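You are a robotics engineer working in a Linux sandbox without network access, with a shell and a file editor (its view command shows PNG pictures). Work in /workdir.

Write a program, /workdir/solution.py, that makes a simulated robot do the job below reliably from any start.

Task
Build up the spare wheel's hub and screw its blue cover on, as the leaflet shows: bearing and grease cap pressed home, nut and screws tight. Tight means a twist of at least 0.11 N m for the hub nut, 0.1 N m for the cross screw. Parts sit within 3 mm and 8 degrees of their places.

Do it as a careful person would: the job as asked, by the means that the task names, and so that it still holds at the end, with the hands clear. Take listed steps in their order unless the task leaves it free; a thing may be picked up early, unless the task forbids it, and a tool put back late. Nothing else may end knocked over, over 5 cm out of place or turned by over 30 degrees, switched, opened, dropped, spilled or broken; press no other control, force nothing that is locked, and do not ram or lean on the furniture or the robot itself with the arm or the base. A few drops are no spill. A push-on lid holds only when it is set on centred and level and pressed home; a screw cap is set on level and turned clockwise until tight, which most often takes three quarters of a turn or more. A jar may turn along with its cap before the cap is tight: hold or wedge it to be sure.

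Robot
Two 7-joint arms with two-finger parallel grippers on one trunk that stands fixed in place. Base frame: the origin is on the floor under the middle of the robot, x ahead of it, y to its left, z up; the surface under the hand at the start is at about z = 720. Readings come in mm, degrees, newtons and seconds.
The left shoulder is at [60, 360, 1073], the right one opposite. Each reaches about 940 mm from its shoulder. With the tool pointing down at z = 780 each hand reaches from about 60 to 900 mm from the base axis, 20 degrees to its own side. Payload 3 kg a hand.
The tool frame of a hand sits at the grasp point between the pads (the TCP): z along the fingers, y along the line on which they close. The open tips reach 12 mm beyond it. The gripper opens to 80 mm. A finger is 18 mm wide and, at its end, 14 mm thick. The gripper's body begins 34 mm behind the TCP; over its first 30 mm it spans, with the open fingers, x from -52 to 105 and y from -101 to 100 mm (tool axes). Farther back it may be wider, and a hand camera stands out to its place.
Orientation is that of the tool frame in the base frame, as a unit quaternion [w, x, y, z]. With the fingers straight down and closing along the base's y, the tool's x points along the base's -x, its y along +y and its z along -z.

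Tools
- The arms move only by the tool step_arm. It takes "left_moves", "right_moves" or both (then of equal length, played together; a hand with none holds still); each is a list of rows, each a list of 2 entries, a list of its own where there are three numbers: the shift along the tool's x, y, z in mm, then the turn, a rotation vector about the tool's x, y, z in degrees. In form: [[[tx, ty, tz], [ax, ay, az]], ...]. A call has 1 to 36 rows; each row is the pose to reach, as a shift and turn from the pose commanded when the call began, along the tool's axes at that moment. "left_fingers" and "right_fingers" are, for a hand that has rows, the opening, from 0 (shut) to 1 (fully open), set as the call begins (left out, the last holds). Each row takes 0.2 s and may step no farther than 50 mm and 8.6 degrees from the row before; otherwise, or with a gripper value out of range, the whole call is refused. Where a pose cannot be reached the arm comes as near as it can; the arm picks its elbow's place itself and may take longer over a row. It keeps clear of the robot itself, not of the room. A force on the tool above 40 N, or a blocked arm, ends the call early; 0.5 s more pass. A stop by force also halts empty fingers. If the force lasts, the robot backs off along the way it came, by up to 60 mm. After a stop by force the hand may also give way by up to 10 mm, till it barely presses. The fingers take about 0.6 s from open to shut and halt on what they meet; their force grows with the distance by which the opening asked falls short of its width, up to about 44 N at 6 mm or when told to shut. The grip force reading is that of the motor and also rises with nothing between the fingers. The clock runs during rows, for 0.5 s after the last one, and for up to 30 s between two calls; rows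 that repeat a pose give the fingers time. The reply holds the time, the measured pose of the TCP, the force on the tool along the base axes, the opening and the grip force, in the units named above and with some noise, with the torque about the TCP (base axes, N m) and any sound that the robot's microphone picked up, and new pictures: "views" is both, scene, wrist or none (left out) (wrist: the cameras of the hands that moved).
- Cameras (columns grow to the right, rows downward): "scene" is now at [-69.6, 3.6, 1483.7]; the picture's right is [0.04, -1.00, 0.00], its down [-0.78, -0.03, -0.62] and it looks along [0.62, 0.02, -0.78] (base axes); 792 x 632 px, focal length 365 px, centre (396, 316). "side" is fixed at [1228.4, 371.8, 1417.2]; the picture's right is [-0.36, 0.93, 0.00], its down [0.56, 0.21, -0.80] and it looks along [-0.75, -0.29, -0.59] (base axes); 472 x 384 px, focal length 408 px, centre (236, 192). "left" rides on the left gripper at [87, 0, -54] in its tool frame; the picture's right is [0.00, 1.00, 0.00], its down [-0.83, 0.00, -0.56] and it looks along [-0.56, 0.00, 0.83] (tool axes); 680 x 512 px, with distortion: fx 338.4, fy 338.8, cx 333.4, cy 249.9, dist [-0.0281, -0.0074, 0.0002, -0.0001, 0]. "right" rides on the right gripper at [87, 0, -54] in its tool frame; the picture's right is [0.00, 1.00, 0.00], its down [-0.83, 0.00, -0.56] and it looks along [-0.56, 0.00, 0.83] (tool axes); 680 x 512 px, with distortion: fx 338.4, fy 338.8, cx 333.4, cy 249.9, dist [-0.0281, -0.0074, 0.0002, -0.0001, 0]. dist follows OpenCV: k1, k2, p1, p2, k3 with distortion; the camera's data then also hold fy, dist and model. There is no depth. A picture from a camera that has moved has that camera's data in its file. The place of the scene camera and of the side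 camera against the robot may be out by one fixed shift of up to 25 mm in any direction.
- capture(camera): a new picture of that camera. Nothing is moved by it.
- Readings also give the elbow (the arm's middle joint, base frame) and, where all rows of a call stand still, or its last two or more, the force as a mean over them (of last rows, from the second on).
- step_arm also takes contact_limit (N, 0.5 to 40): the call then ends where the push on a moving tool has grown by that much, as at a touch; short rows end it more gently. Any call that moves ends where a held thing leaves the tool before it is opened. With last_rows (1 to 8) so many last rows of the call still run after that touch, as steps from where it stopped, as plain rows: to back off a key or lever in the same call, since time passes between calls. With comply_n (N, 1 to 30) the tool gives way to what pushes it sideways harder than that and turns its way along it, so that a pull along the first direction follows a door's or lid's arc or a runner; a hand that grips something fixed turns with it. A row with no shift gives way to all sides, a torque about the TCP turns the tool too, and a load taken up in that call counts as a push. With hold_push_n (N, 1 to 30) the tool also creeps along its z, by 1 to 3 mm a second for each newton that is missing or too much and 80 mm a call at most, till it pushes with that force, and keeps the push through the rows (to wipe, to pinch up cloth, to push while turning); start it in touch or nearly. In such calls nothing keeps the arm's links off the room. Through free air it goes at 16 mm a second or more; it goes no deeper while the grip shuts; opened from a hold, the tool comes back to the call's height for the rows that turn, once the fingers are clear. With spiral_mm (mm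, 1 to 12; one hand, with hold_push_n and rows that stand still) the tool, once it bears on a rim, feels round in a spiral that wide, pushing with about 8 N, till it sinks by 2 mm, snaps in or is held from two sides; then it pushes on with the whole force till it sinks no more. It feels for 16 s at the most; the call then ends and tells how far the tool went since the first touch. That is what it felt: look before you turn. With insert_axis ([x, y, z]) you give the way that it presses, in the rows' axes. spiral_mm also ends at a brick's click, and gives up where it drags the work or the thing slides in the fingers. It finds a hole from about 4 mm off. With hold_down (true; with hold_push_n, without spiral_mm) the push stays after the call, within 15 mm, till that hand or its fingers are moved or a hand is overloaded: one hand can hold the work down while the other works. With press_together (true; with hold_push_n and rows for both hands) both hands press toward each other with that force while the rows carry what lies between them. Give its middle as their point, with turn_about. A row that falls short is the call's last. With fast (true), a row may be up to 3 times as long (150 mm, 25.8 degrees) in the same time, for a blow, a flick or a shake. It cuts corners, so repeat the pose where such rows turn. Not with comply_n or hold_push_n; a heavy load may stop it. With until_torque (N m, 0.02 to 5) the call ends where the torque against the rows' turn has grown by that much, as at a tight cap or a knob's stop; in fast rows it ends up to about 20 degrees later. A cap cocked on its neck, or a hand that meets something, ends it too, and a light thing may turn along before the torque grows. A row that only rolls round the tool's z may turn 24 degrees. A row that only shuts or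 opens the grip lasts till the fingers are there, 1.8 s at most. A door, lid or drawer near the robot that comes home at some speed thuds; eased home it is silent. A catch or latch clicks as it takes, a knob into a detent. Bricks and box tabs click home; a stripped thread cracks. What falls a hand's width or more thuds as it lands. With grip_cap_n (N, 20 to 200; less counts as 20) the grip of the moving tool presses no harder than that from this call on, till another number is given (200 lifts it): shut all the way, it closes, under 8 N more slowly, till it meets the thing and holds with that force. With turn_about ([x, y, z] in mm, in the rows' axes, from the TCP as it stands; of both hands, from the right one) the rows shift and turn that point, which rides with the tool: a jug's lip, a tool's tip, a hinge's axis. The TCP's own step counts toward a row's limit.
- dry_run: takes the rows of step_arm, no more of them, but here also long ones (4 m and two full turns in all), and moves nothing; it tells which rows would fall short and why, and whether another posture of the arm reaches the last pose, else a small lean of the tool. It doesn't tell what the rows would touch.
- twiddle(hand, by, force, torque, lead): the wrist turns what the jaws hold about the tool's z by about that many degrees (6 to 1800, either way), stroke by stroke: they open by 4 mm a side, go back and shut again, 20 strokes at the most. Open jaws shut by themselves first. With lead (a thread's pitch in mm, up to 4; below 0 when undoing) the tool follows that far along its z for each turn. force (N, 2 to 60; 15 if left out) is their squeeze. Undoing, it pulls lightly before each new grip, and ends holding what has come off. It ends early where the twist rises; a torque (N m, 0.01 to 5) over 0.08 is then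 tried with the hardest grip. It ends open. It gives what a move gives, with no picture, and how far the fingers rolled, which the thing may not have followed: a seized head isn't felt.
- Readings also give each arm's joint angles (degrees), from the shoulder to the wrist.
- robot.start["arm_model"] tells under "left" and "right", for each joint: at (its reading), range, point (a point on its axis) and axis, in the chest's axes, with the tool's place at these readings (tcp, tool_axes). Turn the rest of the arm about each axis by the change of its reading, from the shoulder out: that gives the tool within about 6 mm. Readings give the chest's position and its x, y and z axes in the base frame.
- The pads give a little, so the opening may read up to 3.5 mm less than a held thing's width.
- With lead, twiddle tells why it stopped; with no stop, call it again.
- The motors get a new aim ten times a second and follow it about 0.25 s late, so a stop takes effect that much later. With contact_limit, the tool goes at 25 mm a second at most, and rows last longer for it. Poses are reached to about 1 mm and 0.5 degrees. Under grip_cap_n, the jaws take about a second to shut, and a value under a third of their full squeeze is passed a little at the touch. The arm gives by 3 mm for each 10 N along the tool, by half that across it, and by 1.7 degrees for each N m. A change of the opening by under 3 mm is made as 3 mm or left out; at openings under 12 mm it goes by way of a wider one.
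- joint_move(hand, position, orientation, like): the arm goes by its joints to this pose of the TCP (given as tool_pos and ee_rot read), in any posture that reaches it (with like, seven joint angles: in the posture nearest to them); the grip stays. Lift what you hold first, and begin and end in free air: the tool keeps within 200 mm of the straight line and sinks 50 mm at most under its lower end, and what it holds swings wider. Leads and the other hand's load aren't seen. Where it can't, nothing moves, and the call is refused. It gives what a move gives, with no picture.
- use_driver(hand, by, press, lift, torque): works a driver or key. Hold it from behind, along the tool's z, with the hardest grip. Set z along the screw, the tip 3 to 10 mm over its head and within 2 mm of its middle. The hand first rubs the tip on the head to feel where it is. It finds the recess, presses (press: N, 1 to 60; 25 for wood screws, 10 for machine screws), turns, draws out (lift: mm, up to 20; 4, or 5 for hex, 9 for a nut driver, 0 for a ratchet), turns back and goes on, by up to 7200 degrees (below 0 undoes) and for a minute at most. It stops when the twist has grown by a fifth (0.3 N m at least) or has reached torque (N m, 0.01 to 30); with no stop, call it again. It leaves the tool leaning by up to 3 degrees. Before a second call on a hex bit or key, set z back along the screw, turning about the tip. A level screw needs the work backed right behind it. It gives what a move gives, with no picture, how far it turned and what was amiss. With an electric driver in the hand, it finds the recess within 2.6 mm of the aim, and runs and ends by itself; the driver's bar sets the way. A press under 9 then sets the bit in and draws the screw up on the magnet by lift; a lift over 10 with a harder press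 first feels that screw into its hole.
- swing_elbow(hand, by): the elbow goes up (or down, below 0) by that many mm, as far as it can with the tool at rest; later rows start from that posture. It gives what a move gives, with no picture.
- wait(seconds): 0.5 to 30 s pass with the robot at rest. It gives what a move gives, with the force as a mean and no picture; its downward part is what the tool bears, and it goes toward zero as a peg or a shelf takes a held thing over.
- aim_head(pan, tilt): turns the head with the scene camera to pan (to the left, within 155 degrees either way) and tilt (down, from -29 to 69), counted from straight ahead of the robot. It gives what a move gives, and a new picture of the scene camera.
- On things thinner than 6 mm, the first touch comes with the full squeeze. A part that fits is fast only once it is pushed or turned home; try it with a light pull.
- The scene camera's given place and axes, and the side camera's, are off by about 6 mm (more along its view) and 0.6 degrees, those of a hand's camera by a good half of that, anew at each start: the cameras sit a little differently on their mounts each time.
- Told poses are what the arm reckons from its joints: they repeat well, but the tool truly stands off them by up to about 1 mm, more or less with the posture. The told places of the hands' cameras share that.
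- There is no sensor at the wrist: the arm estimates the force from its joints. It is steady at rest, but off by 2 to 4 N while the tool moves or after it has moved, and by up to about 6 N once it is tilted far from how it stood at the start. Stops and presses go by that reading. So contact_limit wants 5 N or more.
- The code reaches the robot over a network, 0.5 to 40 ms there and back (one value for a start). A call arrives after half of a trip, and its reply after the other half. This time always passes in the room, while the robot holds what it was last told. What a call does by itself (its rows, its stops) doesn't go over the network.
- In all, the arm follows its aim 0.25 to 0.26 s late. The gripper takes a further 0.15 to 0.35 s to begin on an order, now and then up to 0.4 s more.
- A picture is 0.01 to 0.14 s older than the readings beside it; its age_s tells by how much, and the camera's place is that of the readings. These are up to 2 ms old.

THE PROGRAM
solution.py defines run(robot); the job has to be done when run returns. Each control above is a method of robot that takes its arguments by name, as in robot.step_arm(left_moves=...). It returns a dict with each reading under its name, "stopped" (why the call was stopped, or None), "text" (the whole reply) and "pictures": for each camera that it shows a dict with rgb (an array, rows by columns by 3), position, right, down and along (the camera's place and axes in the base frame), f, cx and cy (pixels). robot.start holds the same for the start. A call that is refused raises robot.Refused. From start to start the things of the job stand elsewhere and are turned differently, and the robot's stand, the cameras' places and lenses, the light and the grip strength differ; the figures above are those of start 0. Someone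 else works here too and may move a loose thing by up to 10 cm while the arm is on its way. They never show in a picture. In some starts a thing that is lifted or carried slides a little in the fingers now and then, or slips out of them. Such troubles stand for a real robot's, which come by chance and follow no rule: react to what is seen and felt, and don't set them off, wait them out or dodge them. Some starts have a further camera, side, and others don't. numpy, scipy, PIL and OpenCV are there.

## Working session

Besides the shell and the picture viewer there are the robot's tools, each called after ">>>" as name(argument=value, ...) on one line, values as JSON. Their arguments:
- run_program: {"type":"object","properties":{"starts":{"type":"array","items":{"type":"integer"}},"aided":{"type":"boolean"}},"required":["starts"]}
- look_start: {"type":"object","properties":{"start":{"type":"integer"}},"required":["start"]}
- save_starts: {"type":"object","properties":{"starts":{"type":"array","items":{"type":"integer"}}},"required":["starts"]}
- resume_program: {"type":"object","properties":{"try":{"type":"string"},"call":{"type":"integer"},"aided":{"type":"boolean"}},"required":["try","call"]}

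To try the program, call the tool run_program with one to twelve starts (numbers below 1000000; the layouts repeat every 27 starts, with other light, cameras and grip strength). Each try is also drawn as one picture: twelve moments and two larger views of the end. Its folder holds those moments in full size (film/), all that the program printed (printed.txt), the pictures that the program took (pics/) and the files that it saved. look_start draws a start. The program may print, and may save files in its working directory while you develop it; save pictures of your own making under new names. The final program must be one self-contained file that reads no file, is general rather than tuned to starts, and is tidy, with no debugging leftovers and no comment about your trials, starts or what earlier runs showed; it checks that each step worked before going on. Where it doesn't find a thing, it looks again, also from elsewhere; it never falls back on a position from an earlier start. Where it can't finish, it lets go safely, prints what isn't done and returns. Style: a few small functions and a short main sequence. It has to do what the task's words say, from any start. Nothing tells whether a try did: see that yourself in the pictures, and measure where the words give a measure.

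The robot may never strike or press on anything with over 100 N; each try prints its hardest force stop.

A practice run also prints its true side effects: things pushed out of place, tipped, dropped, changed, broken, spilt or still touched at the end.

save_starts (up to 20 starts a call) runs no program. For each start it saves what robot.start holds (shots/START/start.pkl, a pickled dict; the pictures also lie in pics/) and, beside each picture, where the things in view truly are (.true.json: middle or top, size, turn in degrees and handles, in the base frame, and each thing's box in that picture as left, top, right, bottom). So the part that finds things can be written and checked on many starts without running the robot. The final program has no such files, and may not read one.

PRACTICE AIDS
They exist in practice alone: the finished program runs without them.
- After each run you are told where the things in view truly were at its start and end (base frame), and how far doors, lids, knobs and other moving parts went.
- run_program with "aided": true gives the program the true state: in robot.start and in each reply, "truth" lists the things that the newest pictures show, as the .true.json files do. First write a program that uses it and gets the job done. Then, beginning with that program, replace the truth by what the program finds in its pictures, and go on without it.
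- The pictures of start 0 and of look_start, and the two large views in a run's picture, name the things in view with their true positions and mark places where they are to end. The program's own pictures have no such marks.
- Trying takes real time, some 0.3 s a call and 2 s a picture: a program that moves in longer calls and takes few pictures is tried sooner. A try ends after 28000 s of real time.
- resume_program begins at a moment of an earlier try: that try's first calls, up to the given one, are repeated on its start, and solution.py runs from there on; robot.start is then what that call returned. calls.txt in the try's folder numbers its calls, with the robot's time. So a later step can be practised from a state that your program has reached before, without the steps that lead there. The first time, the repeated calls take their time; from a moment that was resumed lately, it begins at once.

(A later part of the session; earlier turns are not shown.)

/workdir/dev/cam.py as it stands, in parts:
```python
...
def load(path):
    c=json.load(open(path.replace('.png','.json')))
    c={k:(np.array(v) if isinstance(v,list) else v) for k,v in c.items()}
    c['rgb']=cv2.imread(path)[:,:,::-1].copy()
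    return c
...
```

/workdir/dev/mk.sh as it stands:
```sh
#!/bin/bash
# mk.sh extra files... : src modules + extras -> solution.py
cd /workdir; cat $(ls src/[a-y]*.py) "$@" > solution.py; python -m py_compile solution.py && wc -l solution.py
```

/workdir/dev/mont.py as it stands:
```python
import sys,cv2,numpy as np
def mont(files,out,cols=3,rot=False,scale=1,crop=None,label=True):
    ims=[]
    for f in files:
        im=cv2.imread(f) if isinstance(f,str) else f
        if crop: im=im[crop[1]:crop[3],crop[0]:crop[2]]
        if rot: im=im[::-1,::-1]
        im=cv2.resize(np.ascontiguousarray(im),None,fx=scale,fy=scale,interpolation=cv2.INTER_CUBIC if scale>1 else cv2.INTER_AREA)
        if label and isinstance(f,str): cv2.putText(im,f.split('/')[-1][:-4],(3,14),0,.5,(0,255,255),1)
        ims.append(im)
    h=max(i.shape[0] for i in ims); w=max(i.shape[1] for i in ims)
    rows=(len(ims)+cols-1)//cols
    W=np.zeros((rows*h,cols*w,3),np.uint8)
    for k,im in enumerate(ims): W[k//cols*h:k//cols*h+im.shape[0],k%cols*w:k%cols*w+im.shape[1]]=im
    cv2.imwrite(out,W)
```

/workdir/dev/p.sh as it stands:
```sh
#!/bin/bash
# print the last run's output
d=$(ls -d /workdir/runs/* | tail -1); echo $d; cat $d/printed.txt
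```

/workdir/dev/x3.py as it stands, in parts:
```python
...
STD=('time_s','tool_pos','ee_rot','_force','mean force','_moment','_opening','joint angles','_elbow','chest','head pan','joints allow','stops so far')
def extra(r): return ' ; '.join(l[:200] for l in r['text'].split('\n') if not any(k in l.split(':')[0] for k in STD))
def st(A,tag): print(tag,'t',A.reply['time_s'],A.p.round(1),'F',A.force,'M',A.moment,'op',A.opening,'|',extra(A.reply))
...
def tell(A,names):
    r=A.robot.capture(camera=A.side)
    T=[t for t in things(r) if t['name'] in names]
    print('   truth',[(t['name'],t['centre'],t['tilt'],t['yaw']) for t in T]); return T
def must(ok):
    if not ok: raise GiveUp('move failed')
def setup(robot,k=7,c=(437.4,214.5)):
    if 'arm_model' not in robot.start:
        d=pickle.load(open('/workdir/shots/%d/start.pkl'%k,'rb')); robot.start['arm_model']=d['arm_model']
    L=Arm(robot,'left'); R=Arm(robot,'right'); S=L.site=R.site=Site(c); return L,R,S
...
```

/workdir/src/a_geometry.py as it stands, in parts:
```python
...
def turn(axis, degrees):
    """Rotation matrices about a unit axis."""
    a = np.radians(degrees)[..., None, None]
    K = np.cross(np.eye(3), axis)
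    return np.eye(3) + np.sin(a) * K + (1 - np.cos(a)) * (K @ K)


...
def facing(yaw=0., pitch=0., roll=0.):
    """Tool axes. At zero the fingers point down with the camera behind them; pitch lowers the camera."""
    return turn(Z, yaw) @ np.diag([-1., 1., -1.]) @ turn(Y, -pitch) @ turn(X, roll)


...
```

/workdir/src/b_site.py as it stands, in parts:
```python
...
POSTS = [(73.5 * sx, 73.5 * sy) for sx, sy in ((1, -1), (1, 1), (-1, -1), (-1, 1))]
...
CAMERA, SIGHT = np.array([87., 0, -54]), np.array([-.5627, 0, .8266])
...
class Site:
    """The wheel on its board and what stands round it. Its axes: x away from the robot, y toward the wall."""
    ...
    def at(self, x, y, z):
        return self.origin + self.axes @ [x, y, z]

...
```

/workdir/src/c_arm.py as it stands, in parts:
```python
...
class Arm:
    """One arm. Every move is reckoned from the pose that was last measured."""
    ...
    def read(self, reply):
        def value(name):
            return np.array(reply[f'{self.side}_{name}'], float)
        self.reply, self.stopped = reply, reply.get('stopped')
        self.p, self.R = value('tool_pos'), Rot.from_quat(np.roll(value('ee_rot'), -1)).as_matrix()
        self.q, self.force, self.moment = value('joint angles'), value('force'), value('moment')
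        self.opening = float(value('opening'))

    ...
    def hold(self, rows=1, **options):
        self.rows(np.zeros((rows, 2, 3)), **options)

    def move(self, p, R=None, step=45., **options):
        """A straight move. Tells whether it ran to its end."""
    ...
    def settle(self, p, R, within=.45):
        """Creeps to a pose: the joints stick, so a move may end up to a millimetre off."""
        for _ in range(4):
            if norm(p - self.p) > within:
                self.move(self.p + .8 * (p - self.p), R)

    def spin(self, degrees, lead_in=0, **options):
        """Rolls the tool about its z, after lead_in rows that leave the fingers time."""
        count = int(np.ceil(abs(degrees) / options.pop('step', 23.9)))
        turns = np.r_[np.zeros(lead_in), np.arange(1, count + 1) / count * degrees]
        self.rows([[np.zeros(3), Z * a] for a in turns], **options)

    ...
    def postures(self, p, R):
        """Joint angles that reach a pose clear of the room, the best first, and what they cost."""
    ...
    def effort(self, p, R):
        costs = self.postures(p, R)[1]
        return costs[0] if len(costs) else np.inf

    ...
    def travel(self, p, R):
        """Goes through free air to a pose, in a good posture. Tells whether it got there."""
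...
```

```bash
cd /workdir
python -c "
import sys; sys.path.insert(0,'dev')
from mont import mont
mont(['runs/016_start7/pics/%s.png'%k for k in ('371_right','379_left','389_left','396_left')],'v/a.png',cols=2,rot=True)
"; cat > dev/e9.py <<'E'
def run(robot):
    L,R,S=setup(robot); x,y=POSTS[1]; c=L.p.copy()
    L.hold(3,opening=20); L.move(c+3*Z); L.spin(-80); L.settle(c+1.5*Z,L.R); tell(L,['cross screw'])
    z=c[2]+1.5
    for k in range(11):
        L.hold(4,opening=0); m0=L.moment[2]; q0=L.q[6]; op=L.opening
        L.spin(240); print('stroke',k,L.reply['time_s'],'op',op,L.opening,'M',m0,L.moment[2],'F',L.force,L.p,extra(L.reply)); T=tell(L,['cross screw'])
        if 'crack' in L.reply['text'] or L.stopped: break
        L.spin(-240,lead_in=4,opening=20); z=max(z-.6,T[-1]['centre'][2]+18); L.move(np.r_[c[:2],z])
E
dev/mk.sh dev/x3.py dev/e9.py
```

```text
465 solution.py
```

View /workdir/v/a.png

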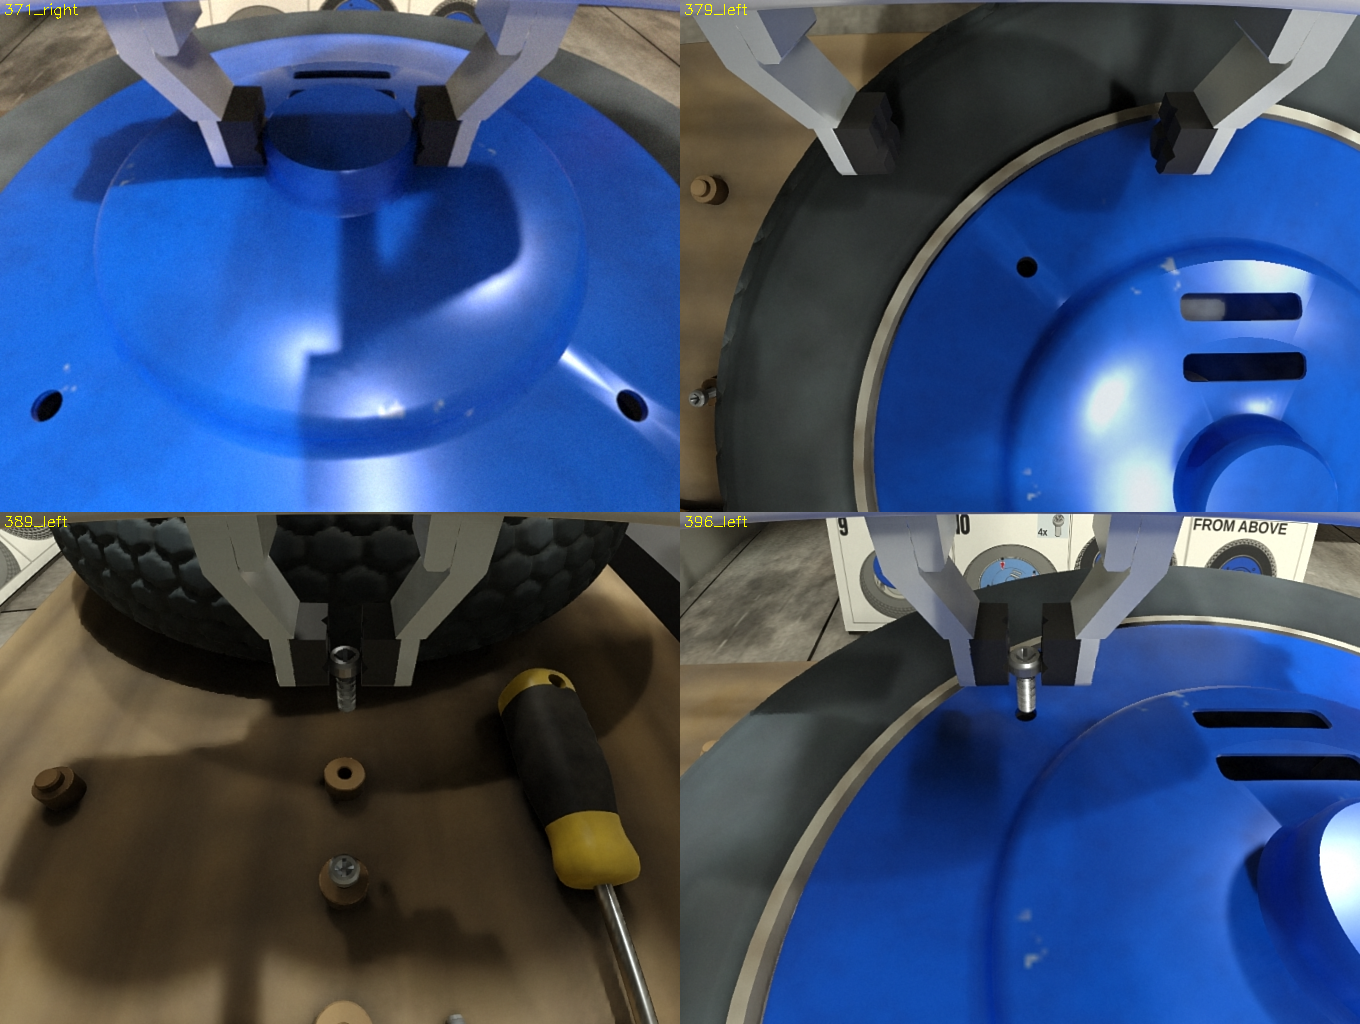

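>>> resume_program(try="016_start7", call=354, aided=true)

```text
start 7: the program ran to its end; ended at 587 s after 48 calls; force stops 1, the hardest at 40 N; side effects: fw screw3 is still touched; picture: runs/017_start7/film.png
truly, at the start (base frame, mm): spacer middle [601.0, 540.0, 737.0], turned -175.0 degrees; dust seal middle [652.0, 560.0, 735.0], turned -30.0 degrees; axle washer middle [562.0, 495.0, 743.0], turned -90.0 degrees; rubber bush middle [491.0, 645.0, 737.0], turned 145.0 degrees; rubber bush middle [460.0, 591.0, 737.0], turned -167.0 degrees; rubber bush middle [487.0, 536.0, 737.0], turned -90.0 degrees; rubber bush middle [605.0, 492.0, 737.0], turned -37.0 degrees; blue cover middle [452.0, -150.0, 772.0], turned -90.0 degrees; ball bearing middle [666.0, 471.0, 737.0], turned 89.0 degrees; hub nut middle [562.0, 555.0, 737.0], turned -90.0 degrees; grease cap middle [589.0, 654.0, 751.0], turned 146.0 degrees; cross screw middle [394.0, 619.0, 736.0], turned 20.0 degrees; cross screw middle [394.0, 589.0, 736.0], turned -82.0 degrees; cross screw middle [432.0, 536.0, 743.0], turned -90.0 degrees; cross screw middle [432.0, 489.0, 743.0], turned -90.0 degrees; spare wheel middle [437.0, 215.0, 779.0], turned -90.0 degrees
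truly, at the end (base frame, mm): rubber bush middle [363.0, 141.0, 816.0], turned 153.0 degrees; rubber bush middle [510.0, 288.0, 816.0], turned -90.0 degrees; rubber bush middle [511.0, 141.0, 816.0], turned -39.0 degrees; blue cover middle [439.0, 213.0, 836.0], turned -89.0 degrees; grease cap middle [437.0, 215.0, 803.0], turned -35.0 degrees; cross screw middle [510.0, 288.0, 816.0], turned 170.0 degrees; spare wheel middle [437.0, 215.0, 779.0], turned -90.0 degrees; wheel board middle [432.0, 195.0, 738.0], turned -90.0 degrees; leaflet middle [810.0, 249.0, 853.0], turned -92.0 degrees; cross screwdriver middle [337.0, 540.0, 747.0], turned 90.0 degrees; old engine middle [586.0, -606.0, 852.0], turned -90.0 degrees
   truth [('cross screw', [510.0, 288.0, 822.0], 0, 0.0)]
stroke 0 512.1 op 9.4 9.4 M 0.07 0.01 F [-0.6  0.1  1.2] [510.6 288.1 840. ] 
   truth [('cross screw', [510.0, 288.0, 821.0], 0, 124.0)]
stroke 1 522.0 op 9.4 9.4 M -0.09 -0.01 F [ 3.2  2.  -0.4] [511.1 288.1 839. ] 
   truth [('cross screw', [510.0, 288.0, 820.0], 0, -115.0)]
stroke 2 531.7 op 9.4 9.4 M -0.05 0.08 F [ 2.3 -3.1  2.1] [510.3 288.  838.2] 
   truth [('cross screw', [510.0, 288.0, 820.0], 0, 8.0)]
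stroke 3 541.0 op 9.4 9.4 M -0.03 -0.06 F [-0.1  0.9  1.5] [510.3 287.9 838.3] 
   truth [('cross screw', [510.0, 288.0, 819.0], 0, 128.0)]
stroke 4 550.0 op 9.4 9.4 M 0.07 -0.13 F [ 0.7 -2.3  0.5] [509.9 288.1 837.3] 
   truth [('cross screw', [510.0, 288.0, 818.0], 0, -112.0)]
stroke 5 559.2 op 9.4 9.4 M 0.08 -0.02 F [ 1.3 -2.6  0.3] [510.6 288.  836.1] 
   truth [('cross screw', [510.0, 288.0, 818.0], 0, 12.0)]
stroke 6 568.2 op 9.2 9.2 M -0.07 0.0 F [-2.6 -0.4  0.8] [510.1 287.8 836.3] 
   truth [('cross screw', [510.0, 288.0, 817.0], 0, 131.0)]
stroke 7 577.6 op 9.4 9.4 M -0.06 -0.02 F [-0.6  0.9  2.3] [510.4 287.9 835.7] 
   truth [('cross screw', [510.0, 288.0, 816.0], 0, -85.0)]
stroke 8 587.2 op 9.2 8.8 M -0.05 -0.13 F [ 5.1  1.3 -4.1] [510.1 287.7 836.3] stopped in row 11 (left hand): the force on the tool passed its limit at 40 N (the readings are from after the stop); the commanded pose is now the measured one
   truth [('cross screw', [510.0, 288.0, 816.0], 0, 170.0)]
```

```bash
cd /workdir && awk '$1>=386' runs/017_start7/calls.txt | tr '\n' ';'; cat > dev/e9.py <<'E'
def run(robot):
    L,R,S=setup(robot); x,y=POSTS[1]; c=L.p.copy(); Q=L.R
    st(L,'start'); L.move(L.p-6*Z,step=1,contact_limit=5); st(L,'flange'); z=L.p[2]
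    L.move(np.r_[c[:2],z+3]); L.move(np.r_[c[:2],z+1.2],Q); L.settle(np.r_[c[:2],z+1.2],Q); tell(L,['cross screw','blue cover'])
    for rep in range(2):
        L.hold(4,opening=0); q0=L.q[6]; st(L,'grip')
        for k in range(20):
            L.spin(12); print('%d:%.2f/%.1f/%.0f'%(q0-L.q[6],L.moment[2],L.opening,L.force[2]),extra(L.reply),end=' ')
            if k%4==3: tell(L,['cross screw','blue cover'])
            if 'crack' in L.reply['text'] or L.stopped: break
        L.hold(3,opening=20); L.move(L.p+3*Z); L.spin(-240); L.move(np.r_[c[:2],z+1.2],Q); L.settle(np.r_[c[:2],z+1.2],Q)
E
dev/mk.sh dev/x3.py dev/e9.py
```

```text
386 559.2 s step_arm;387 559.2 s capture;388 563.0 s step_arm;389 563.7 s step_arm;390 565.5 s step_arm;391 568.2 s step_arm;392 568.2 s capture;393 572.3 s step_arm;394 573.1 s step_arm;395 574.9 s step_arm;396 577.6 s step_arm;397 577.6 s capture;398 581.6 s step_arm;399 582.3 s step_arm;400 584.0 s step_arm;401 587.2 s step_arm;402 587.2 s capture;467 solution.py
```

>>> resume_program(try="017_start7", call=394, aided=true)

```text
start 7: the program ran to its end; ended at 625 s after 69 calls; force stops 0; side effects: none; picture: runs/018_start7/film.png
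truly, at the start (base frame, mm): spacer middle [601.0, 540.0, 737.0], turned -175.0 degrees; dust seal middle [652.0, 560.0, 735.0], turned -30.0 degrees; axle washer middle [562.0, 495.0, 743.0], turned -90.0 degrees; rubber bush middle [491.0, 645.0, 737.0], turned 145.0 degrees; rubber bush middle [460.0, 591.0, 737.0], turned -167.0 degrees; rubber bush middle [487.0, 536.0, 737.0], turned -90.0 degrees; rubber bush middle [605.0, 492.0, 737.0], turned -37.0 degrees; blue cover middle [452.0, -150.0, 772.0], turned -90.0 degrees; ball bearing middle [666.0, 471.0, 737.0], turned 89.0 degrees; hub nut middle [562.0, 555.0, 737.0], turned -90.0 degrees; grease cap middle [589.0, 654.0, 751.0], turned 146.0 degrees; cross screw middle [394.0, 619.0, 736.0], turned 20.0 degrees; cross screw middle [394.0, 589.0, 736.0], turned -82.0 degrees; cross screw middle [432.0, 536.0, 743.0], turned -90.0 degrees; cross screw middle [432.0, 489.0, 743.0], turned -90.0 degrees; spare wheel middle [437.0, 215.0, 779.0], turned -90.0 degrees
truly, at the end (base frame, mm): blue cover middle [439.0, 213.0, 837.0], turned -89.0 degrees; grease cap middle [437.0, 215.0, 803.0], turned -35.0 degrees; cross screw middle [510.0, 288.0, 816.0], turned -88.0 degrees; spare wheel middle [437.0, 215.0, 779.0], turned -90.0 degrees; wheel board middle [432.0, 195.0, 738.0], turned -90.0 degrees; leaflet middle [810.0, 249.0, 853.0], turned -92.0 degrees; cross screwdriver middle [337.0, 540.0, 747.0], turned 90.0 degrees; old engine middle [586.0, -606.0, 852.0], turned -90.0 degrees
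start t 573.1 [510.1 288.4 836.1] F [-0.4  2.   0.7] M [-0.23 -0.12  0.  ] op 20.2 | 
flange t 574.4 [510.5 288.4 836. ] F [-0.8  1.8  1.4] M [-0.28 -0.18 -0.02] op 20.2 | stopped in row 3 (left hand): the force on the tool changed by as much as was asked; the commanded pose now lies on the row's line, as far along as the tool got
   truth [('blue cover', [439.0, 213.0, 837.0], 0, -89.0), ('cross screw', [510.0, 288.0, 817.0], 0, 139.0)]
grip t 580.5 [510.5 288.3 837.3] F [1.2 0.6 1.8] M [-0.2  -0.3  -0.03] op 8.8 | 
11:0.02/8.8/0  22:0.03/8.8/-0  33:-0.08/8.8/1  45:-0.17/8.8/2     truth [('blue cover', [439.0, 213.0, 837.0], 0, -89.0), ('cross screw', [510.0, 288.0, 817.0], 0, 93.0)]
56:-0.04/8.8/0  67:0.08/8.8/1  79:0.01/8.8/0  90:-0.09/8.8/1     truth [('blue cover', [439.0, 213.0, 837.0], 0, -89.0), ('cross screw', [510.0, 288.0, 817.0], 0, 45.0)]
102:0.01/8.8/0  113:0.00/8.8/-0  124:-0.01/8.8/1  135:-0.02/8.8/-1     truth [('blue cover', [439.0, 213.0, 837.0], 0, -89.0), ('cross screw', [510.0, 288.0, 817.0], 0, 0.0)]
147:0.13/8.7/-1  158:0.16/8.7/-1  170:0.10/8.8/0  181:-0.07/9.4/1     truth [('blue cover', [439.0, 213.0, 837.0], 0, -89.0), ('cross screw', [510.0, 288.0, 817.0], 0, -17.0)]
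192:-0.04/8.8/-0  203:-0.01/8.8/0  215:-0.16/8.8/1  225:0.01/8.5/2     truth [('blue cover', [439.0, 213.0, 837.0], 0, -89.0), ('cross screw', [510.0, 288.0, 817.0], 0, -36.0)]
grip t 603.5 [510.6 288.4 837.8] F [2.4 0.2 1.7] M [-0.02 -0.03  0.05] op 8.8 | 
11:0.23/8.8/4  22:0.12/8.8/1  34:0.06/8.8/1  45:0.17/8.8/2     truth [('blue cover', [438.0, 213.0, 837.0], 0, -89.0), ('cross screw', [510.0, 288.0, 816.0], 0, -70.0)]
57:0.05/8.8/8  68:0.19/9.4/7  79:-0.01/8.8/-0  91:0.01/8.7/0     truth [('blue cover', [438.0, 213.0, 837.0], 0, -89.0), ('cross screw', [510.0, 288.0, 816.0], 0, -87.0)]
101:0.19/9.0/6  114:0.12/8.5/1  125:-0.14/8.3/0  136:0.09/8.8/2     truth [('blue cover', [438.0, 213.0, 837.0], 0, -89.0), ('cross screw', [510.0, 288.0, 816.0], 0, -87.0)]
147:0.01/8.8/1  159:0.23/9.4/1  170:0.09/8.8/6  181:0.03/8.8/2     truth [('blue cover', [438.0, 213.0, 837.0], 0, -89.0), ('cross screw', [510.0, 288.0, 817.0], 0, -88.0)]
192:0.14/8.5/0  203:0.01/8.5/0  215:-0.10/9.0/0  226:0.16/8.8/1     truth [('blue cover', [438.0, 213.0, 837.0], 0, -89.0), ('cross screw', [510.0, 288.0, 817.0], 0, -88.0)]
```

```bash
cd /workdir && dev/p.sh | cut -c1-400 | head -9
```

```text
/workdir/runs/018_start7
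start t 573.1 [510.1 288.4 836.1] F [-0.4  2.   0.7] M [-0.23 -0.12  0.  ] op 20.2 | 
flange t 574.4 [510.5 288.4 836. ] F [-0.8  1.8  1.4] M [-0.28 -0.18 -0.02] op 20.2 | stopped in row 3 (left hand): the force on the tool changed by as much as was asked; the commanded pose now lies on the row's line, as far along as the tool got
   truth [('blue cover', [439.0, 213.0, 837.0], 0, -89.0), ('cross screw', [510.0, 288.0, 817.0], 0, 139.0)]
grip t 580.5 [510.5 288.3 837.3] F [1.2 0.6 1.8] M [-0.2  -0.3  -0.03] op 8.8 | 
11:0.02/8.8/0  22:0.03/8.8/-0  33:-0.08/8.8/1  45:-0.17/8.8/2     truth [('blue cover', [439.0, 213.0, 837.0], 0, -89.0), ('cross screw', [510.0, 288.0, 817.0], 0, 93.0)]
56:-0.04/8.8/0  67:0.08/8.8/1  79:0.01/8.8/0  90:-0.09/8.8/1     truth [('blue cover', [439.0, 213.0, 837.0], 0, -89.0), ('cross screw', [510.0, 288.0, 817.0], 0, 45.0)]
102:0.01/8.8/0  113:0.00/8.8/-0  124:-0.01/8.8/1  135:-0.02/8.8/-1     truth [('blue cover', [439.0, 213.0, 837.0], 0, -89.0), ('cross screw', [510.0, 288.0, 817.0], 0, 0.0)]
147:0.13/8.7/-1  158:0.16/8.7/-1  170:0.10/8.8/0  181:-0.07/9.4/1     truth [('blue cover', [439.0, 213.0, 837.0], 0, -89.0), ('cross screw', [510.0, 288.0, 817.0], 0, -17.0)]
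```

```bash
cd /workdir && cat > dev/e9.py <<'E'
def run(robot):
    L,R,S=setup(robot); x,y=POSTS[1]; c=np.array([510.3,288.1,836.4]); Q=L.R
    L.move(c+3*Z); L.move(c,Q); L.settle(c,Q,.3); st(L,'start'); tell(L,['cross screw','blue cover'])
    for t in (.06,.12,.2,.4):
        L.read(robot.twiddle(hand='left',by=500,force=30,torque=t,lead=.01)); st(L,'tw %.2f'%t); tell(L,['cross screw','blue cover'])
        print({k:v for k,v in L.reply.items() if not any(s in k for s in STD) and k not in('text','truth','pictures')})
E
dev/mk.sh dev/x3.py dev/e9.py
```

```text
462 solution.py
```

>>> resume_program(try="017_start7", call=394, aided=true)

```text
start 7: the program ran to its end; ended at 664 s after 12 calls; force stops 0; side effects: none; picture: runs/019_start7/film.png
truly, at the start (base frame, mm): spacer middle [601.0, 540.0, 737.0], turned -175.0 degrees; dust seal middle [652.0, 560.0, 735.0], turned -30.0 degrees; axle washer middle [562.0, 495.0, 743.0], turned -90.0 degrees; rubber bush middle [491.0, 645.0, 737.0], turned 145.0 degrees; rubber bush middle [460.0, 591.0, 737.0], turned -167.0 degrees; rubber bush middle [487.0, 536.0, 737.0], turned -90.0 degrees; rubber bush middle [605.0, 492.0, 737.0], turned -37.0 degrees; blue cover middle [452.0, -150.0, 772.0], turned -90.0 degrees; ball bearing middle [666.0, 471.0, 737.0], turned 89.0 degrees; hub nut middle [562.0, 555.0, 737.0], turned -90.0 degrees; grease cap middle [589.0, 654.0, 751.0], turned 146.0 degrees; cross screw middle [394.0, 619.0, 736.0], turned 20.0 degrees; cross screw middle [394.0, 589.0, 736.0], turned -82.0 degrees; cross screw middle [432.0, 536.0, 743.0], turned -90.0 degrees; cross screw middle [432.0, 489.0, 743.0], turned -90.0 degrees; spare wheel middle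 [437.0, 215.0, 779.0], turned -90.0 degrees
truly, at the end (base frame, mm): blue cover middle [438.0, 212.0, 837.0], turned -89.0 degrees; grease cap middle [437.0, 215.0, 803.0], turned -35.0 degrees; cross screw middle [510.0, 288.0, 817.0], turned -31.0 degrees; spare wheel middle [437.0, 215.0, 779.0], turned -90.0 degrees; wheel board middle [432.0, 195.0, 738.0], turned -90.0 degrees; leaflet middle [810.0, 249.0, 853.0], turned -92.0 degrees; cross screwdriver middle [337.0, 540.0, 747.0], turned 90.0 degrees; old engine middle [586.0, -606.0, 852.0], turned -90.0 degrees
start t 575.3 [510.4 288.  836.6] F [-0.7  1.4  0.5] M [-0.19 -0.16  0.01] op 20.2 | 
   truth [('blue cover', [439.0, 212.0, 837.0], 0, -89.0), ('cross screw', [510.0, 288.0, 817.0], 0, 139.0)]
tw 0.06 t 592.0 [510.5 288.2 837. ] F [-0.7  0.5 -0.6] M [0.   0.08 0.01] op 16.2 | fingers rolled: 139.0 ; strokes: 3 ; stopped: the twist at the wrist rose to the torque asked for
   truth [('blue cover', [438.0, 212.0, 837.0], 0, -89.0), ('cross screw', [510.0, 288.0, 817.0], 0, 3.0)]
{'stopped': 'the twist at the wrist rose to the torque asked for', 'fingers rolled': 139.0, 'strokes': 3}
tw 0.12 t 605.7 [510.2 288.4 836.9] F [-0.9  1.6 -0.4] M [-0.07 -0.19  0.14] op 16.2 | fingers rolled: 22.0 ; strokes: 2 ; stopped: the twist at the wrist rose to the torque asked for
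   truth [('blue cover', [438.0, 212.0, 837.0], 0, -89.0), ('cross screw', [510.0, 288.0, 817.0], 0, -10.0)]
{'stopped': 'the twist at the wrist rose to the torque asked for', 'fingers rolled': 22.0, 'strokes': 2}
tw 0.20 t 623.3 [510.4 287.9 837.3] F [ 0.3 -0.3  0.1] M [ 0.02  0.02 -0.17] op 16.9 | fingers rolled: 76.0 ; strokes: 3 ; stopped: the twist at the wrist rose to the torque asked for
   truth [('blue cover', [438.0, 212.0, 837.0], 0, -89.0), ('cross screw', [510.0, 288.0, 817.0], 0, -13.0)]
{'stopped': 'the twist at the wrist rose to the torque asked for', 'fingers rolled': 76.0, 'strokes': 3}
tw 0.40 t 663.9 [509.5 288.9 838.3] F [-0.6  0.5 -0.3] M [-0.19 -0.1  -0.05] op 16.2 | fingers rolled: 500.0 ; strokes: 5
   truth [('blue cover', [438.0, 212.0, 837.0], 0, -89.0), ('cross screw', [510.0, 288.0, 817.0], 0, -31.0)]
{'stopped': None, 'fingers rolled': 500.0, 'strokes': 5}
```

```bash
cd /workdir
cat > dev/e9.py <<'E'
def run(robot):
    L,R,S=setup(robot)
    L.move(L.p+70*Z); Q=facing(-90); p=S.at(-100,296,752)
    must(L.travel(p+70*Z,Q)); print(L.q); L.hold(2,opening=56); tell(L,['cross screwdriver']); L.move(p+20*Z,Q); L.move(p,Q,step=5); L.hold(3,opening=0); st(L,'grip'); L.move(p+150*Z,Q); tell(L,['cross screwdriver'])
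    H=np.array([560,90,1020.]); QL=turn(X,-45.)@Q; must(L.travel(H,QL)); print(L.q)
    tip=QL@X; QR=np.c_[QL[:,2],np.cross(tip,QL[:,2]),tip]; pr=H+QL[:,2]*3-tip*50
    print(R.effort(pr,QR)); must(R.travel(pr-tip*70,QR)); print(R.q); R.hold(2,opening=56); tell(R,['cross screwdriver']); robot.capture(camera='scene')
    R.move(pr,QR,step=10); st(R,'at'); print(R.p-pr); R.hold(3,opening=0); st(R,'grip'); tell(R,['cross screwdriver'])
    L.hold(3,opening=60); L.move(H-QL[:,2]*70); must(L.travel(S.at(30,330,1000),facing()))
    x,y=POSTS[1]; must(R.travel(S.at(x,y,1040),facing(0))); print(R.q); T=tell(R,['cross screwdriver','cross screw']); print(T,R.p)
E
dev/mk.sh dev/x3.py dev/e9.py
```

```text
466 solution.py
```

>>> resume_program(try="017_start7", call=394, aided=true)

```text
start 7: the program crashed; ended at 579 s after 5 calls; force stops 0; side effects: none; picture: runs/020_start7/film.png
truly, at the start (base frame, mm): spacer middle [601.0, 540.0, 737.0], turned -175.0 degrees; dust seal middle [652.0, 560.0, 735.0], turned -30.0 degrees; axle washer middle [562.0, 495.0, 743.0], turned -90.0 degrees; rubber bush middle [491.0, 645.0, 737.0], turned 145.0 degrees; rubber bush middle [460.0, 591.0, 737.0], turned -167.0 degrees; rubber bush middle [487.0, 536.0, 737.0], turned -90.0 degrees; rubber bush middle [605.0, 492.0, 737.0], turned -37.0 degrees; blue cover middle [452.0, -150.0, 772.0], turned -90.0 degrees; ball bearing middle [666.0, 471.0, 737.0], turned 89.0 degrees; hub nut middle [562.0, 555.0, 737.0], turned -90.0 degrees; grease cap middle [589.0, 654.0, 751.0], turned 146.0 degrees; cross screw middle [394.0, 619.0, 736.0], turned 20.0 degrees; cross screw middle [394.0, 589.0, 736.0], turned -82.0 degrees; cross screw middle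 [432.0, 536.0, 743.0], turned -90.0 degrees; cross screw middle [432.0, 489.0, 743.0], turned -90.0 degrees; spare wheel middle [437.0, 215.0, 779.0], turned -90.0 degrees
truly, at the end (base frame, mm): blue cover middle [439.0, 212.0, 837.0], turned -89.0 degrees; grease cap middle [437.0, 215.0, 803.0], turned -35.0 degrees; cross screw middle [510.0, 288.0, 817.0], turned 139.0 degrees; spare wheel middle [437.0, 215.0, 779.0], turned -90.0 degrees; old engine middle [586.0, -606.0, 852.0], turned -90.0 degrees; wheel board middle [432.0, 195.0, 738.0], turned -90.0 degrees; cross screwdriver middle [337.0, 540.0, 747.0], turned 90.0 degrees; leaflet middle [810.0, 249.0, 853.0], turned -92.0 degrees
Traceback (most recent call last):
  File "solution.py", line 460, in run
    must(L.travel(p+70*Z,Q)); print(L.q); L.hold(2,opening=56); tell(L,['cross screwdriver']); L.move(p+20*Z,Q); L.move(p,Q,step=5); L.hold(3,opening=0); st(L,'grip'); L.move(p+150*Z,Q); tell(L,['cross screwdriver'])
    ~~~~^^^^^^^^^^^^^^^^^^^^
  File "solution.py", line 444, in must
    if not ok: raise GiveUp('move failed')
               ^^^^^^^^^^^^^^^^^^^^^^^^^^^
<run_path>.GiveUp: move failed
```

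```bash
cd /workdir && d=$(ls -d runs/* | tail -1); head -4 $d/printed.txt | cut -c1-300; tail -2 $d/calls.txt; python -c "
import sys,glob; sys.path.insert(0,'dev')
from mont import mont
f=sorted(glob.glob('$d/pics/*.png'))[-6:]; print(f)
mont(f,'v/a.png',cols=3,scale=.65)
"
```

```text
Traceback (most recent call last):
396 577.5 s joint_move
397 579.4 s joint_move
[]Traceback (most recent call last):
  File "<string>", line 5, in <module>
    mont(f,'v/a.png',cols=3,scale=.65)
    ~~~~^^^^^^^^^^^^^^^^^^^^^^^^^^^^^^
  File "/workdir/dev/mont.py", line 11, in mont
    h=max(i.shape[0] for i in ims); w=max(i.shape[1] for i in ims)
ValueError: max() iterable argument is empty
```

View /workdir/v/a.png

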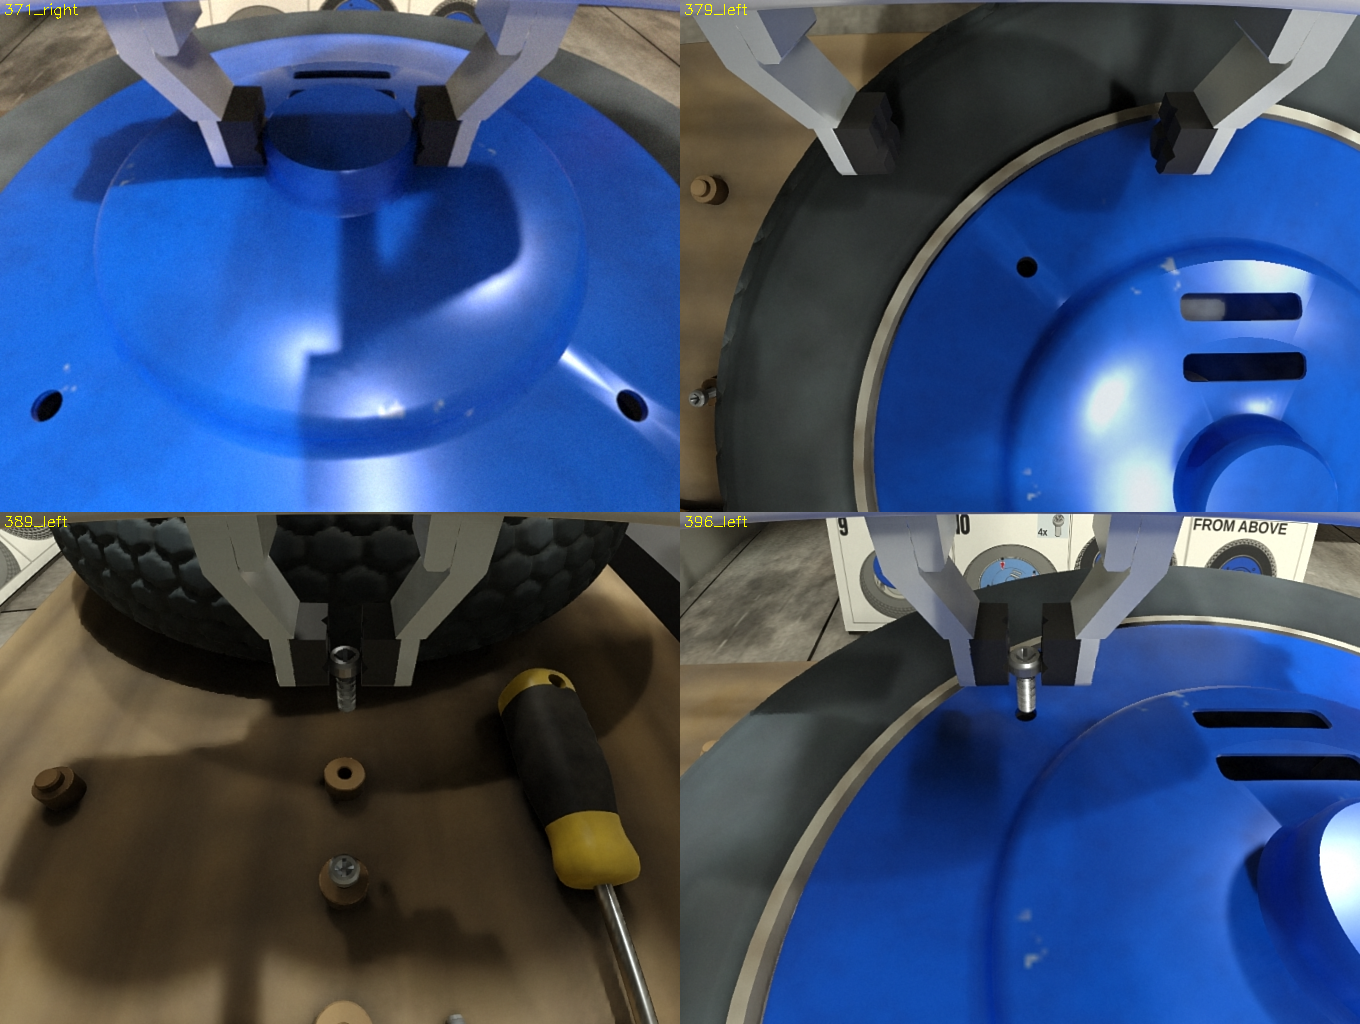

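```bash
cd /workdir && cat > dev/off.py <<'E'
import pickle,time,glob,sys
for f in sorted(glob.glob('/workdir/src/[a-y]*.py')): exec(compile(open(f).read(),f,'exec'))
np.set_printoptions(suppress=True,precision=1,linewidth=200)
class Fake:
    def __init__(s,k): s.start=pickle.load(open(f'/workdir/shots/{k}/start.pkl','rb'))
def arms(k,c):
    r=Fake(k); L=Arm(r,'left'); R=Arm(r,'right'); S=L.site=R.site=Site(c); return L,R,S
E
cat > dev/t1.py <<'E'
exec(open('dev/off.py').read())
for c in ((437,215),(437,65)):
    L,R,S=arms(7,c)
    for yaw in (-90,90):
      for pitch in (-20,0,20):
        for roll in (-15,0,15):
            q,cost=L.postures(S.at(-100,296,752),facing(yaw,pitch,roll)); 
            if len(q): print(c,yaw,pitch,roll,q[0],cost[0].round(1))
E
python dev/t1.py; cat runs/020_start7/calls.txt | tail -5
```

```text
(437, 215) -90 -20 -15 [ -56.    19.1   21.5  156.9 -144.8   23.1   14.5] 3.2
(437, 215) -90 -20 0 [ -32.3   17.8   -0.   156.2 -106.2   17.5  -17. ] 3.0
(437, 215) -90 0 -15 [ -92.1   32.3   38.7  152.2 -133.9    9.3  -15.5] 3.2
(437, 215) -90 0 0 [  20.8   24.3  -30.9  157.3   82.9   12.3 -180.5] 2.1
(437, 215) -90 0 15 [-38.6  17.4   7.2 158.  -29.9  20.2 -92. ] 1.2
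(437, 215) -90 20 -15 [ -57.7   19.4   26.5  157.3   80.6   16.4 -200. ] 3.3
(437, 215) -90 20 0 [ -24.7   17.6   -3.5  156.6   51.3   24.1 -168.5] 1.7
(437, 215) -90 20 15 [ -31.5   19.1    0.9  152.5   15.8   32.6 -138.5] 1.3
(437, 215) 90 -20 -15 [-31.6  19.1   0.9 152.6  15.8  32.6  41.5] 1.3
(437, 215) 90 -20 0 [-24.8  17.6  -3.4 156.6  51.3  24.1  11.5] 1.7
(437, 215) 90 -20 15 [-38.6  17.6   8.4 157.   84.6  22.2 -21.5] 2.0
(437, 215) 90 0 -15 [-38.7  17.4   7.2 158.  -30.   20.2  88. ] 1.2
(437, 215) 90 0 0 [ 20.4  24.2 -30.5 157.3  82.8  12.1  -0.5] 2.1
(437, 215) 90 0 15 [  4.9  21.2 -22.  154.5 127.4  14.6 -51.5] 2.3
(437, 215) 90 20 0 [ -16.4   18.7  -14.9  155.5 -106.9   13.  -194. ] 3.6
(437, 215) 90 20 15 [ -56.    19.1   21.5  156.9 -144.9   23.1 -165.5] 3.2
(437, 65) -90 -20 -15 [  11.1   15.8  -10.1  161.1 -123.9   20.6   32.5] 3.0
(437, 65) -90 -20 0 [ -7.7  15.5   4.8 161.7 -85.6  21.3  -8. ] 3.2
(437, 65) -90 0 -15 [  78.2   33.5  -51.1  162.1  135.4   24.4 -191. ] 4.2
(437, 65) -90 0 0 [   9.    23.9  -24.1  154.2 -111.4  -10.2    8.5] 2.3
(437, 65) -90 0 15 [  32.9   17.1  -24.   163.5   30.5   18.2 -111.5] 1.9
(437, 65) -90 20 -15 [  51.3   21.7  -45.5  164.4  120.1   37.  -197. ] 4.6
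(437, 65) -90 20 0 [  -3.5   15.5    5.4  161.9   83.6   18.7 -171.5] 2.5
(437, 65) -90 20 15 [   3.2   16.1   -5.2  159.9   46.1   28.6 -140. ] 1.9
(437, 65) 90 -20 -15 [  3.2  16.1  -5.1 159.9  46.1  28.6  40. ] 1.9
(437, 65) 90 -20 0 [ -4.3  15.5   6.2 161.9  83.5  18.5   8.5] 2.5
(437, 65) 90 -20 15 [ -9.8  15.7   8.6 161.2 123.3  21.  -32. ] 2.9
(437, 65) 90 0 -15 [ 32.9  17.  -24.  163.5  30.5  18.2  68.5] 1.9
(437, 65) 90 0 0 [ -9.2  23.9  23.9 154.1 112.  -10.2  -9.5] 2.3
(437, 65) 90 0 15 [ 59.2  25.3 -39.5 159.2 143.5  16.4 -29. ] 3.3
(437, 65) 90 20 0 [  -7.3   15.5    4.4  161.8  -85.6   21.2 -188. ] 3.2
(437, 65) 90 20 15 [  11.    15.8  -10.   161.1 -123.9   20.7 -147.5] 3.0
393 572.3 s step_arm
394 573.1 s step_arm
395 574.1 s step_arm
396 577.5 s joint_move
397 579.4 s joint_move
```

```bash
cd /workdir && cat >> dev/x3.py <<'E'
def chatty(robot):
    jm=robot.joint_move
    def wrapped(**k):
        try: return jm(**k)
        except robot.Refused as e: print('REFUSED',str(e)[:200],np.round(k['position']),np.round(k['like'])); raise
    robot.joint_move=wrapped
E
python - <<'E'
s=open('/workdir/dev/e9.py').read()
s=s.replace("L,R,S=setup(robot)\n","L,R,S=setup(robot); chatty(robot)\n").replace("    must(L.travel(p+70*Z,Q)); print(L.q);","    print(L.travel(p+70*Z,Q),L.q,L.p); Q=facing(-90,0,15); must(L.travel(p+70*Z,Q)); print(L.q);")
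open('/workdir/dev/e9.py','w').write(s)
E
dev/mk.sh dev/x3.py dev/e9.py
```

```text
472 solution.py
```

>>> resume_program(try="017_start7", call=394, aided=true)

```text
start 7: the program crashed; ended at 606 s after 24 calls; force stops 0; side effects: fw driver is still touched; picture: runs/021_start7/film.png
truly, at the start (base frame, mm): spacer middle [601.0, 540.0, 737.0], turned -175.0 degrees; dust seal middle [652.0, 560.0, 735.0], turned -30.0 degrees; axle washer middle [562.0, 495.0, 743.0], turned -90.0 degrees; rubber bush middle [491.0, 645.0, 737.0], turned 145.0 degrees; rubber bush middle [460.0, 591.0, 737.0], turned -167.0 degrees; rubber bush middle [487.0, 536.0, 737.0], turned -90.0 degrees; rubber bush middle [605.0, 492.0, 737.0], turned -37.0 degrees; blue cover middle [452.0, -150.0, 772.0], turned -90.0 degrees; ball bearing middle [666.0, 471.0, 737.0], turned 89.0 degrees; hub nut middle [562.0, 555.0, 737.0], turned -90.0 degrees; grease cap middle [589.0, 654.0, 751.0], turned 146.0 degrees; cross screw middle [394.0, 619.0, 736.0], turned 20.0 degrees; cross screw middle [394.0, 589.0, 736.0], turned -82.0 degrees; cross screw middle [432.0, 536.0, 743.0], turned -90.0 degrees; cross screw middle [432.0, 489.0, 743.0], turned -90.0 degrees; spare wheel middle [437.0, 215.0, 779.0], turned -90.0 degrees
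truly, at the end (base frame, mm): rubber bush middle [511.0, 141.0, 816.0], turned -39.0 degrees; blue cover middle [439.0, 212.0, 837.0], turned -89.0 degrees; grease cap middle [437.0, 215.0, 803.0], turned -35.0 degrees; cross screw middle [394.0, 620.0, 736.0], turned 76.0 degrees; cross screw middle [395.0, 589.0, 736.0], turned -27.0 degrees; cross screw middle [432.0, 536.0, 743.0], turned -90.0 degrees; cross screw middle [510.0, 288.0, 817.0], turned 139.0 degrees; cross screwdriver middle [559.0, 107.0, 996.0], turned 89.0 degrees; spare wheel middle [437.0, 215.0, 779.0], turned -90.0 degrees; wheel board middle [432.0, 195.0, 738.0], turned -90.0 degrees; leaflet middle [810.0, 249.0, 853.0], turned -92.0 degrees
REFUSED it found no way there; nothing moved [337. 510. 822.] [-127.   14.   84.  167.  -51.   18.  -83.]
REFUSED it found no way there; nothing moved [337. 510. 822.] [-128.   22.   83.  165.  -62.   24.  -76.]
False [  8.5 -23.6   1.8 141.8   0.8  61.7   9.8] [ 467.7  284.5 1080. ]
[  -5.8    1.3  -21.1  161.7  -12.2   31.3 -105.7]
   truth [('cross screwdriver', [337.0, 540.0, 747.0], 0, 90.0)]
grip t 589.0 [338.  510.7 752. ] F [-0.7  1.2  0.3] M [-0.17 -0.1   0.07] op 29.8 | 
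   truth [('cross screwdriver', [336.0, 540.0, 897.0], 2, 89.0)]
[  15.4   10.4    0.3  117.9   51.7   68.2 -107.8]
0.248317986814575
[ 38.    2.8  -9.7 118.6  56.   49.3 -81.5]
   truth [('cross screwdriver', [558.0, 108.0, 996.0], 45, 89.0)]
at t 599.4 [ 559.1   53.  1053.4] F [ 0.4 -1.4 -2.3] M [0.26 0.2  0.17] op 56.6 | 
[-0.12  0.4   0.09]
grip t 601.1 [ 558.1   52.3 1053.4] F [-1.1  0.5 -1.9] M [0.35 0.38 0.19] op 33.1 | 
   truth [('cross screwdriver', [559.0, 108.0, 996.0], 45, 89.0)]
Traceback (most recent call last):
  File "solution.py", line 472, in run
    x,y=POSTS[1]; must(R.travel(S.at(x,y,1040),facing(0))); print(R.q); T=tell(R,['cross screwdriver','cross screw']); print(T,R.p)
                  ~~~~^^^^^^^^^^^^^^^^^^^^^^^^^^^^^^^^^^^^
  File "solution.py", line 444, in must
    if not ok: raise GiveUp('move failed')
               ^^^^^^^^^^^^^^^^^^^^^^^^^^^
<run_path>.GiveUp: move failed
```

```bash
cd /workdir && tail -16 runs/016_start7/calls.txt | tr '\n' ';'; cat > dev/e9.py <<'E'
def run(robot):
    L,R,S=setup(robot); chatty(robot); x,y=POSTS[0]
    c=S.at(x,y,855)-[.3,0,0]; Q=facing(0); L.move(L.p+20*Z); L.move(c+20*Z,Q); L.move(c,Q); L.settle(c,Q); L.move(L.p-20*Z,step=2,contact_limit=6); st(L,'in'); tell(L,['cross screw'])
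    L.hold(3,opening=20); L.move(L.p+3*Z); L.spin(-80); z=840
    for k in range(6):
        L.move(np.r_[c[:2],z]); L.spin(240,lead_in=5,opening=0); L.spin(-240,lead_in=4,opening=20); z-=.5
    tell(L,['cross screw','blue cover'])
    L.move(L.p+70*Z); Q=facing(-90,0,15); p=S.at(-100,296,752)
    must(L.travel(p+70*Z,Q)); L.hold(2,opening=56); L.move(p+20*Z,Q); L.move(p,Q,step=5); L.hold(3,opening=0); L.move(p+150*Z,Q)
    H=np.array([560,90,1020.]); QL=turn(X,-45.)@Q; must(L.travel(H,QL))
    tip=QL@X; side=turn(X,-45.)@-Z; QR=np.c_[side,np.cross(tip,side),tip]; pr=H+side*3-tip*50
    must(R.travel(pr-tip*70,QR)); R.hold(2,opening=56)
    R.move(pr,QR,step=10); R.hold(3,opening=0); st(R,'grip')
    L.hold(3,opening=60); L.move(H-QL[:,2]*70); must(L.travel(S.at(30,330,1000),facing()))
    must(R.travel(S.at(x,y,1040),facing(45))); print(R.q); T=tell(R,['cross screwdriver','cross screw']); print([t for t in T if 'driver' in t['name']],R.p)
    Q=facing(-90,0); must(L.travel(S.at(x,y,850)-Q@(CAMERA+SIGHT*260),Q)); tell(L,[])
E
dev/mk.sh dev/x3.py dev/e9.py
```

```text
340 487.2 s step_arm;341 488.0 s step_arm;342 489.3 s step_arm;343 490.0 s step_arm;344 491.6 s step_arm;345 492.5 s step_arm;346 492.5 s capture;347 495.7 s joint_move;348 496.9 s joint_move;349 497.6 s step_arm;350 498.4 s step_arm;351 499.1 s step_arm;352 499.8 s step_arm;353 499.9 s capture;354 502.4 s step_arm;355 502.4 s capture;478 solution.py
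```

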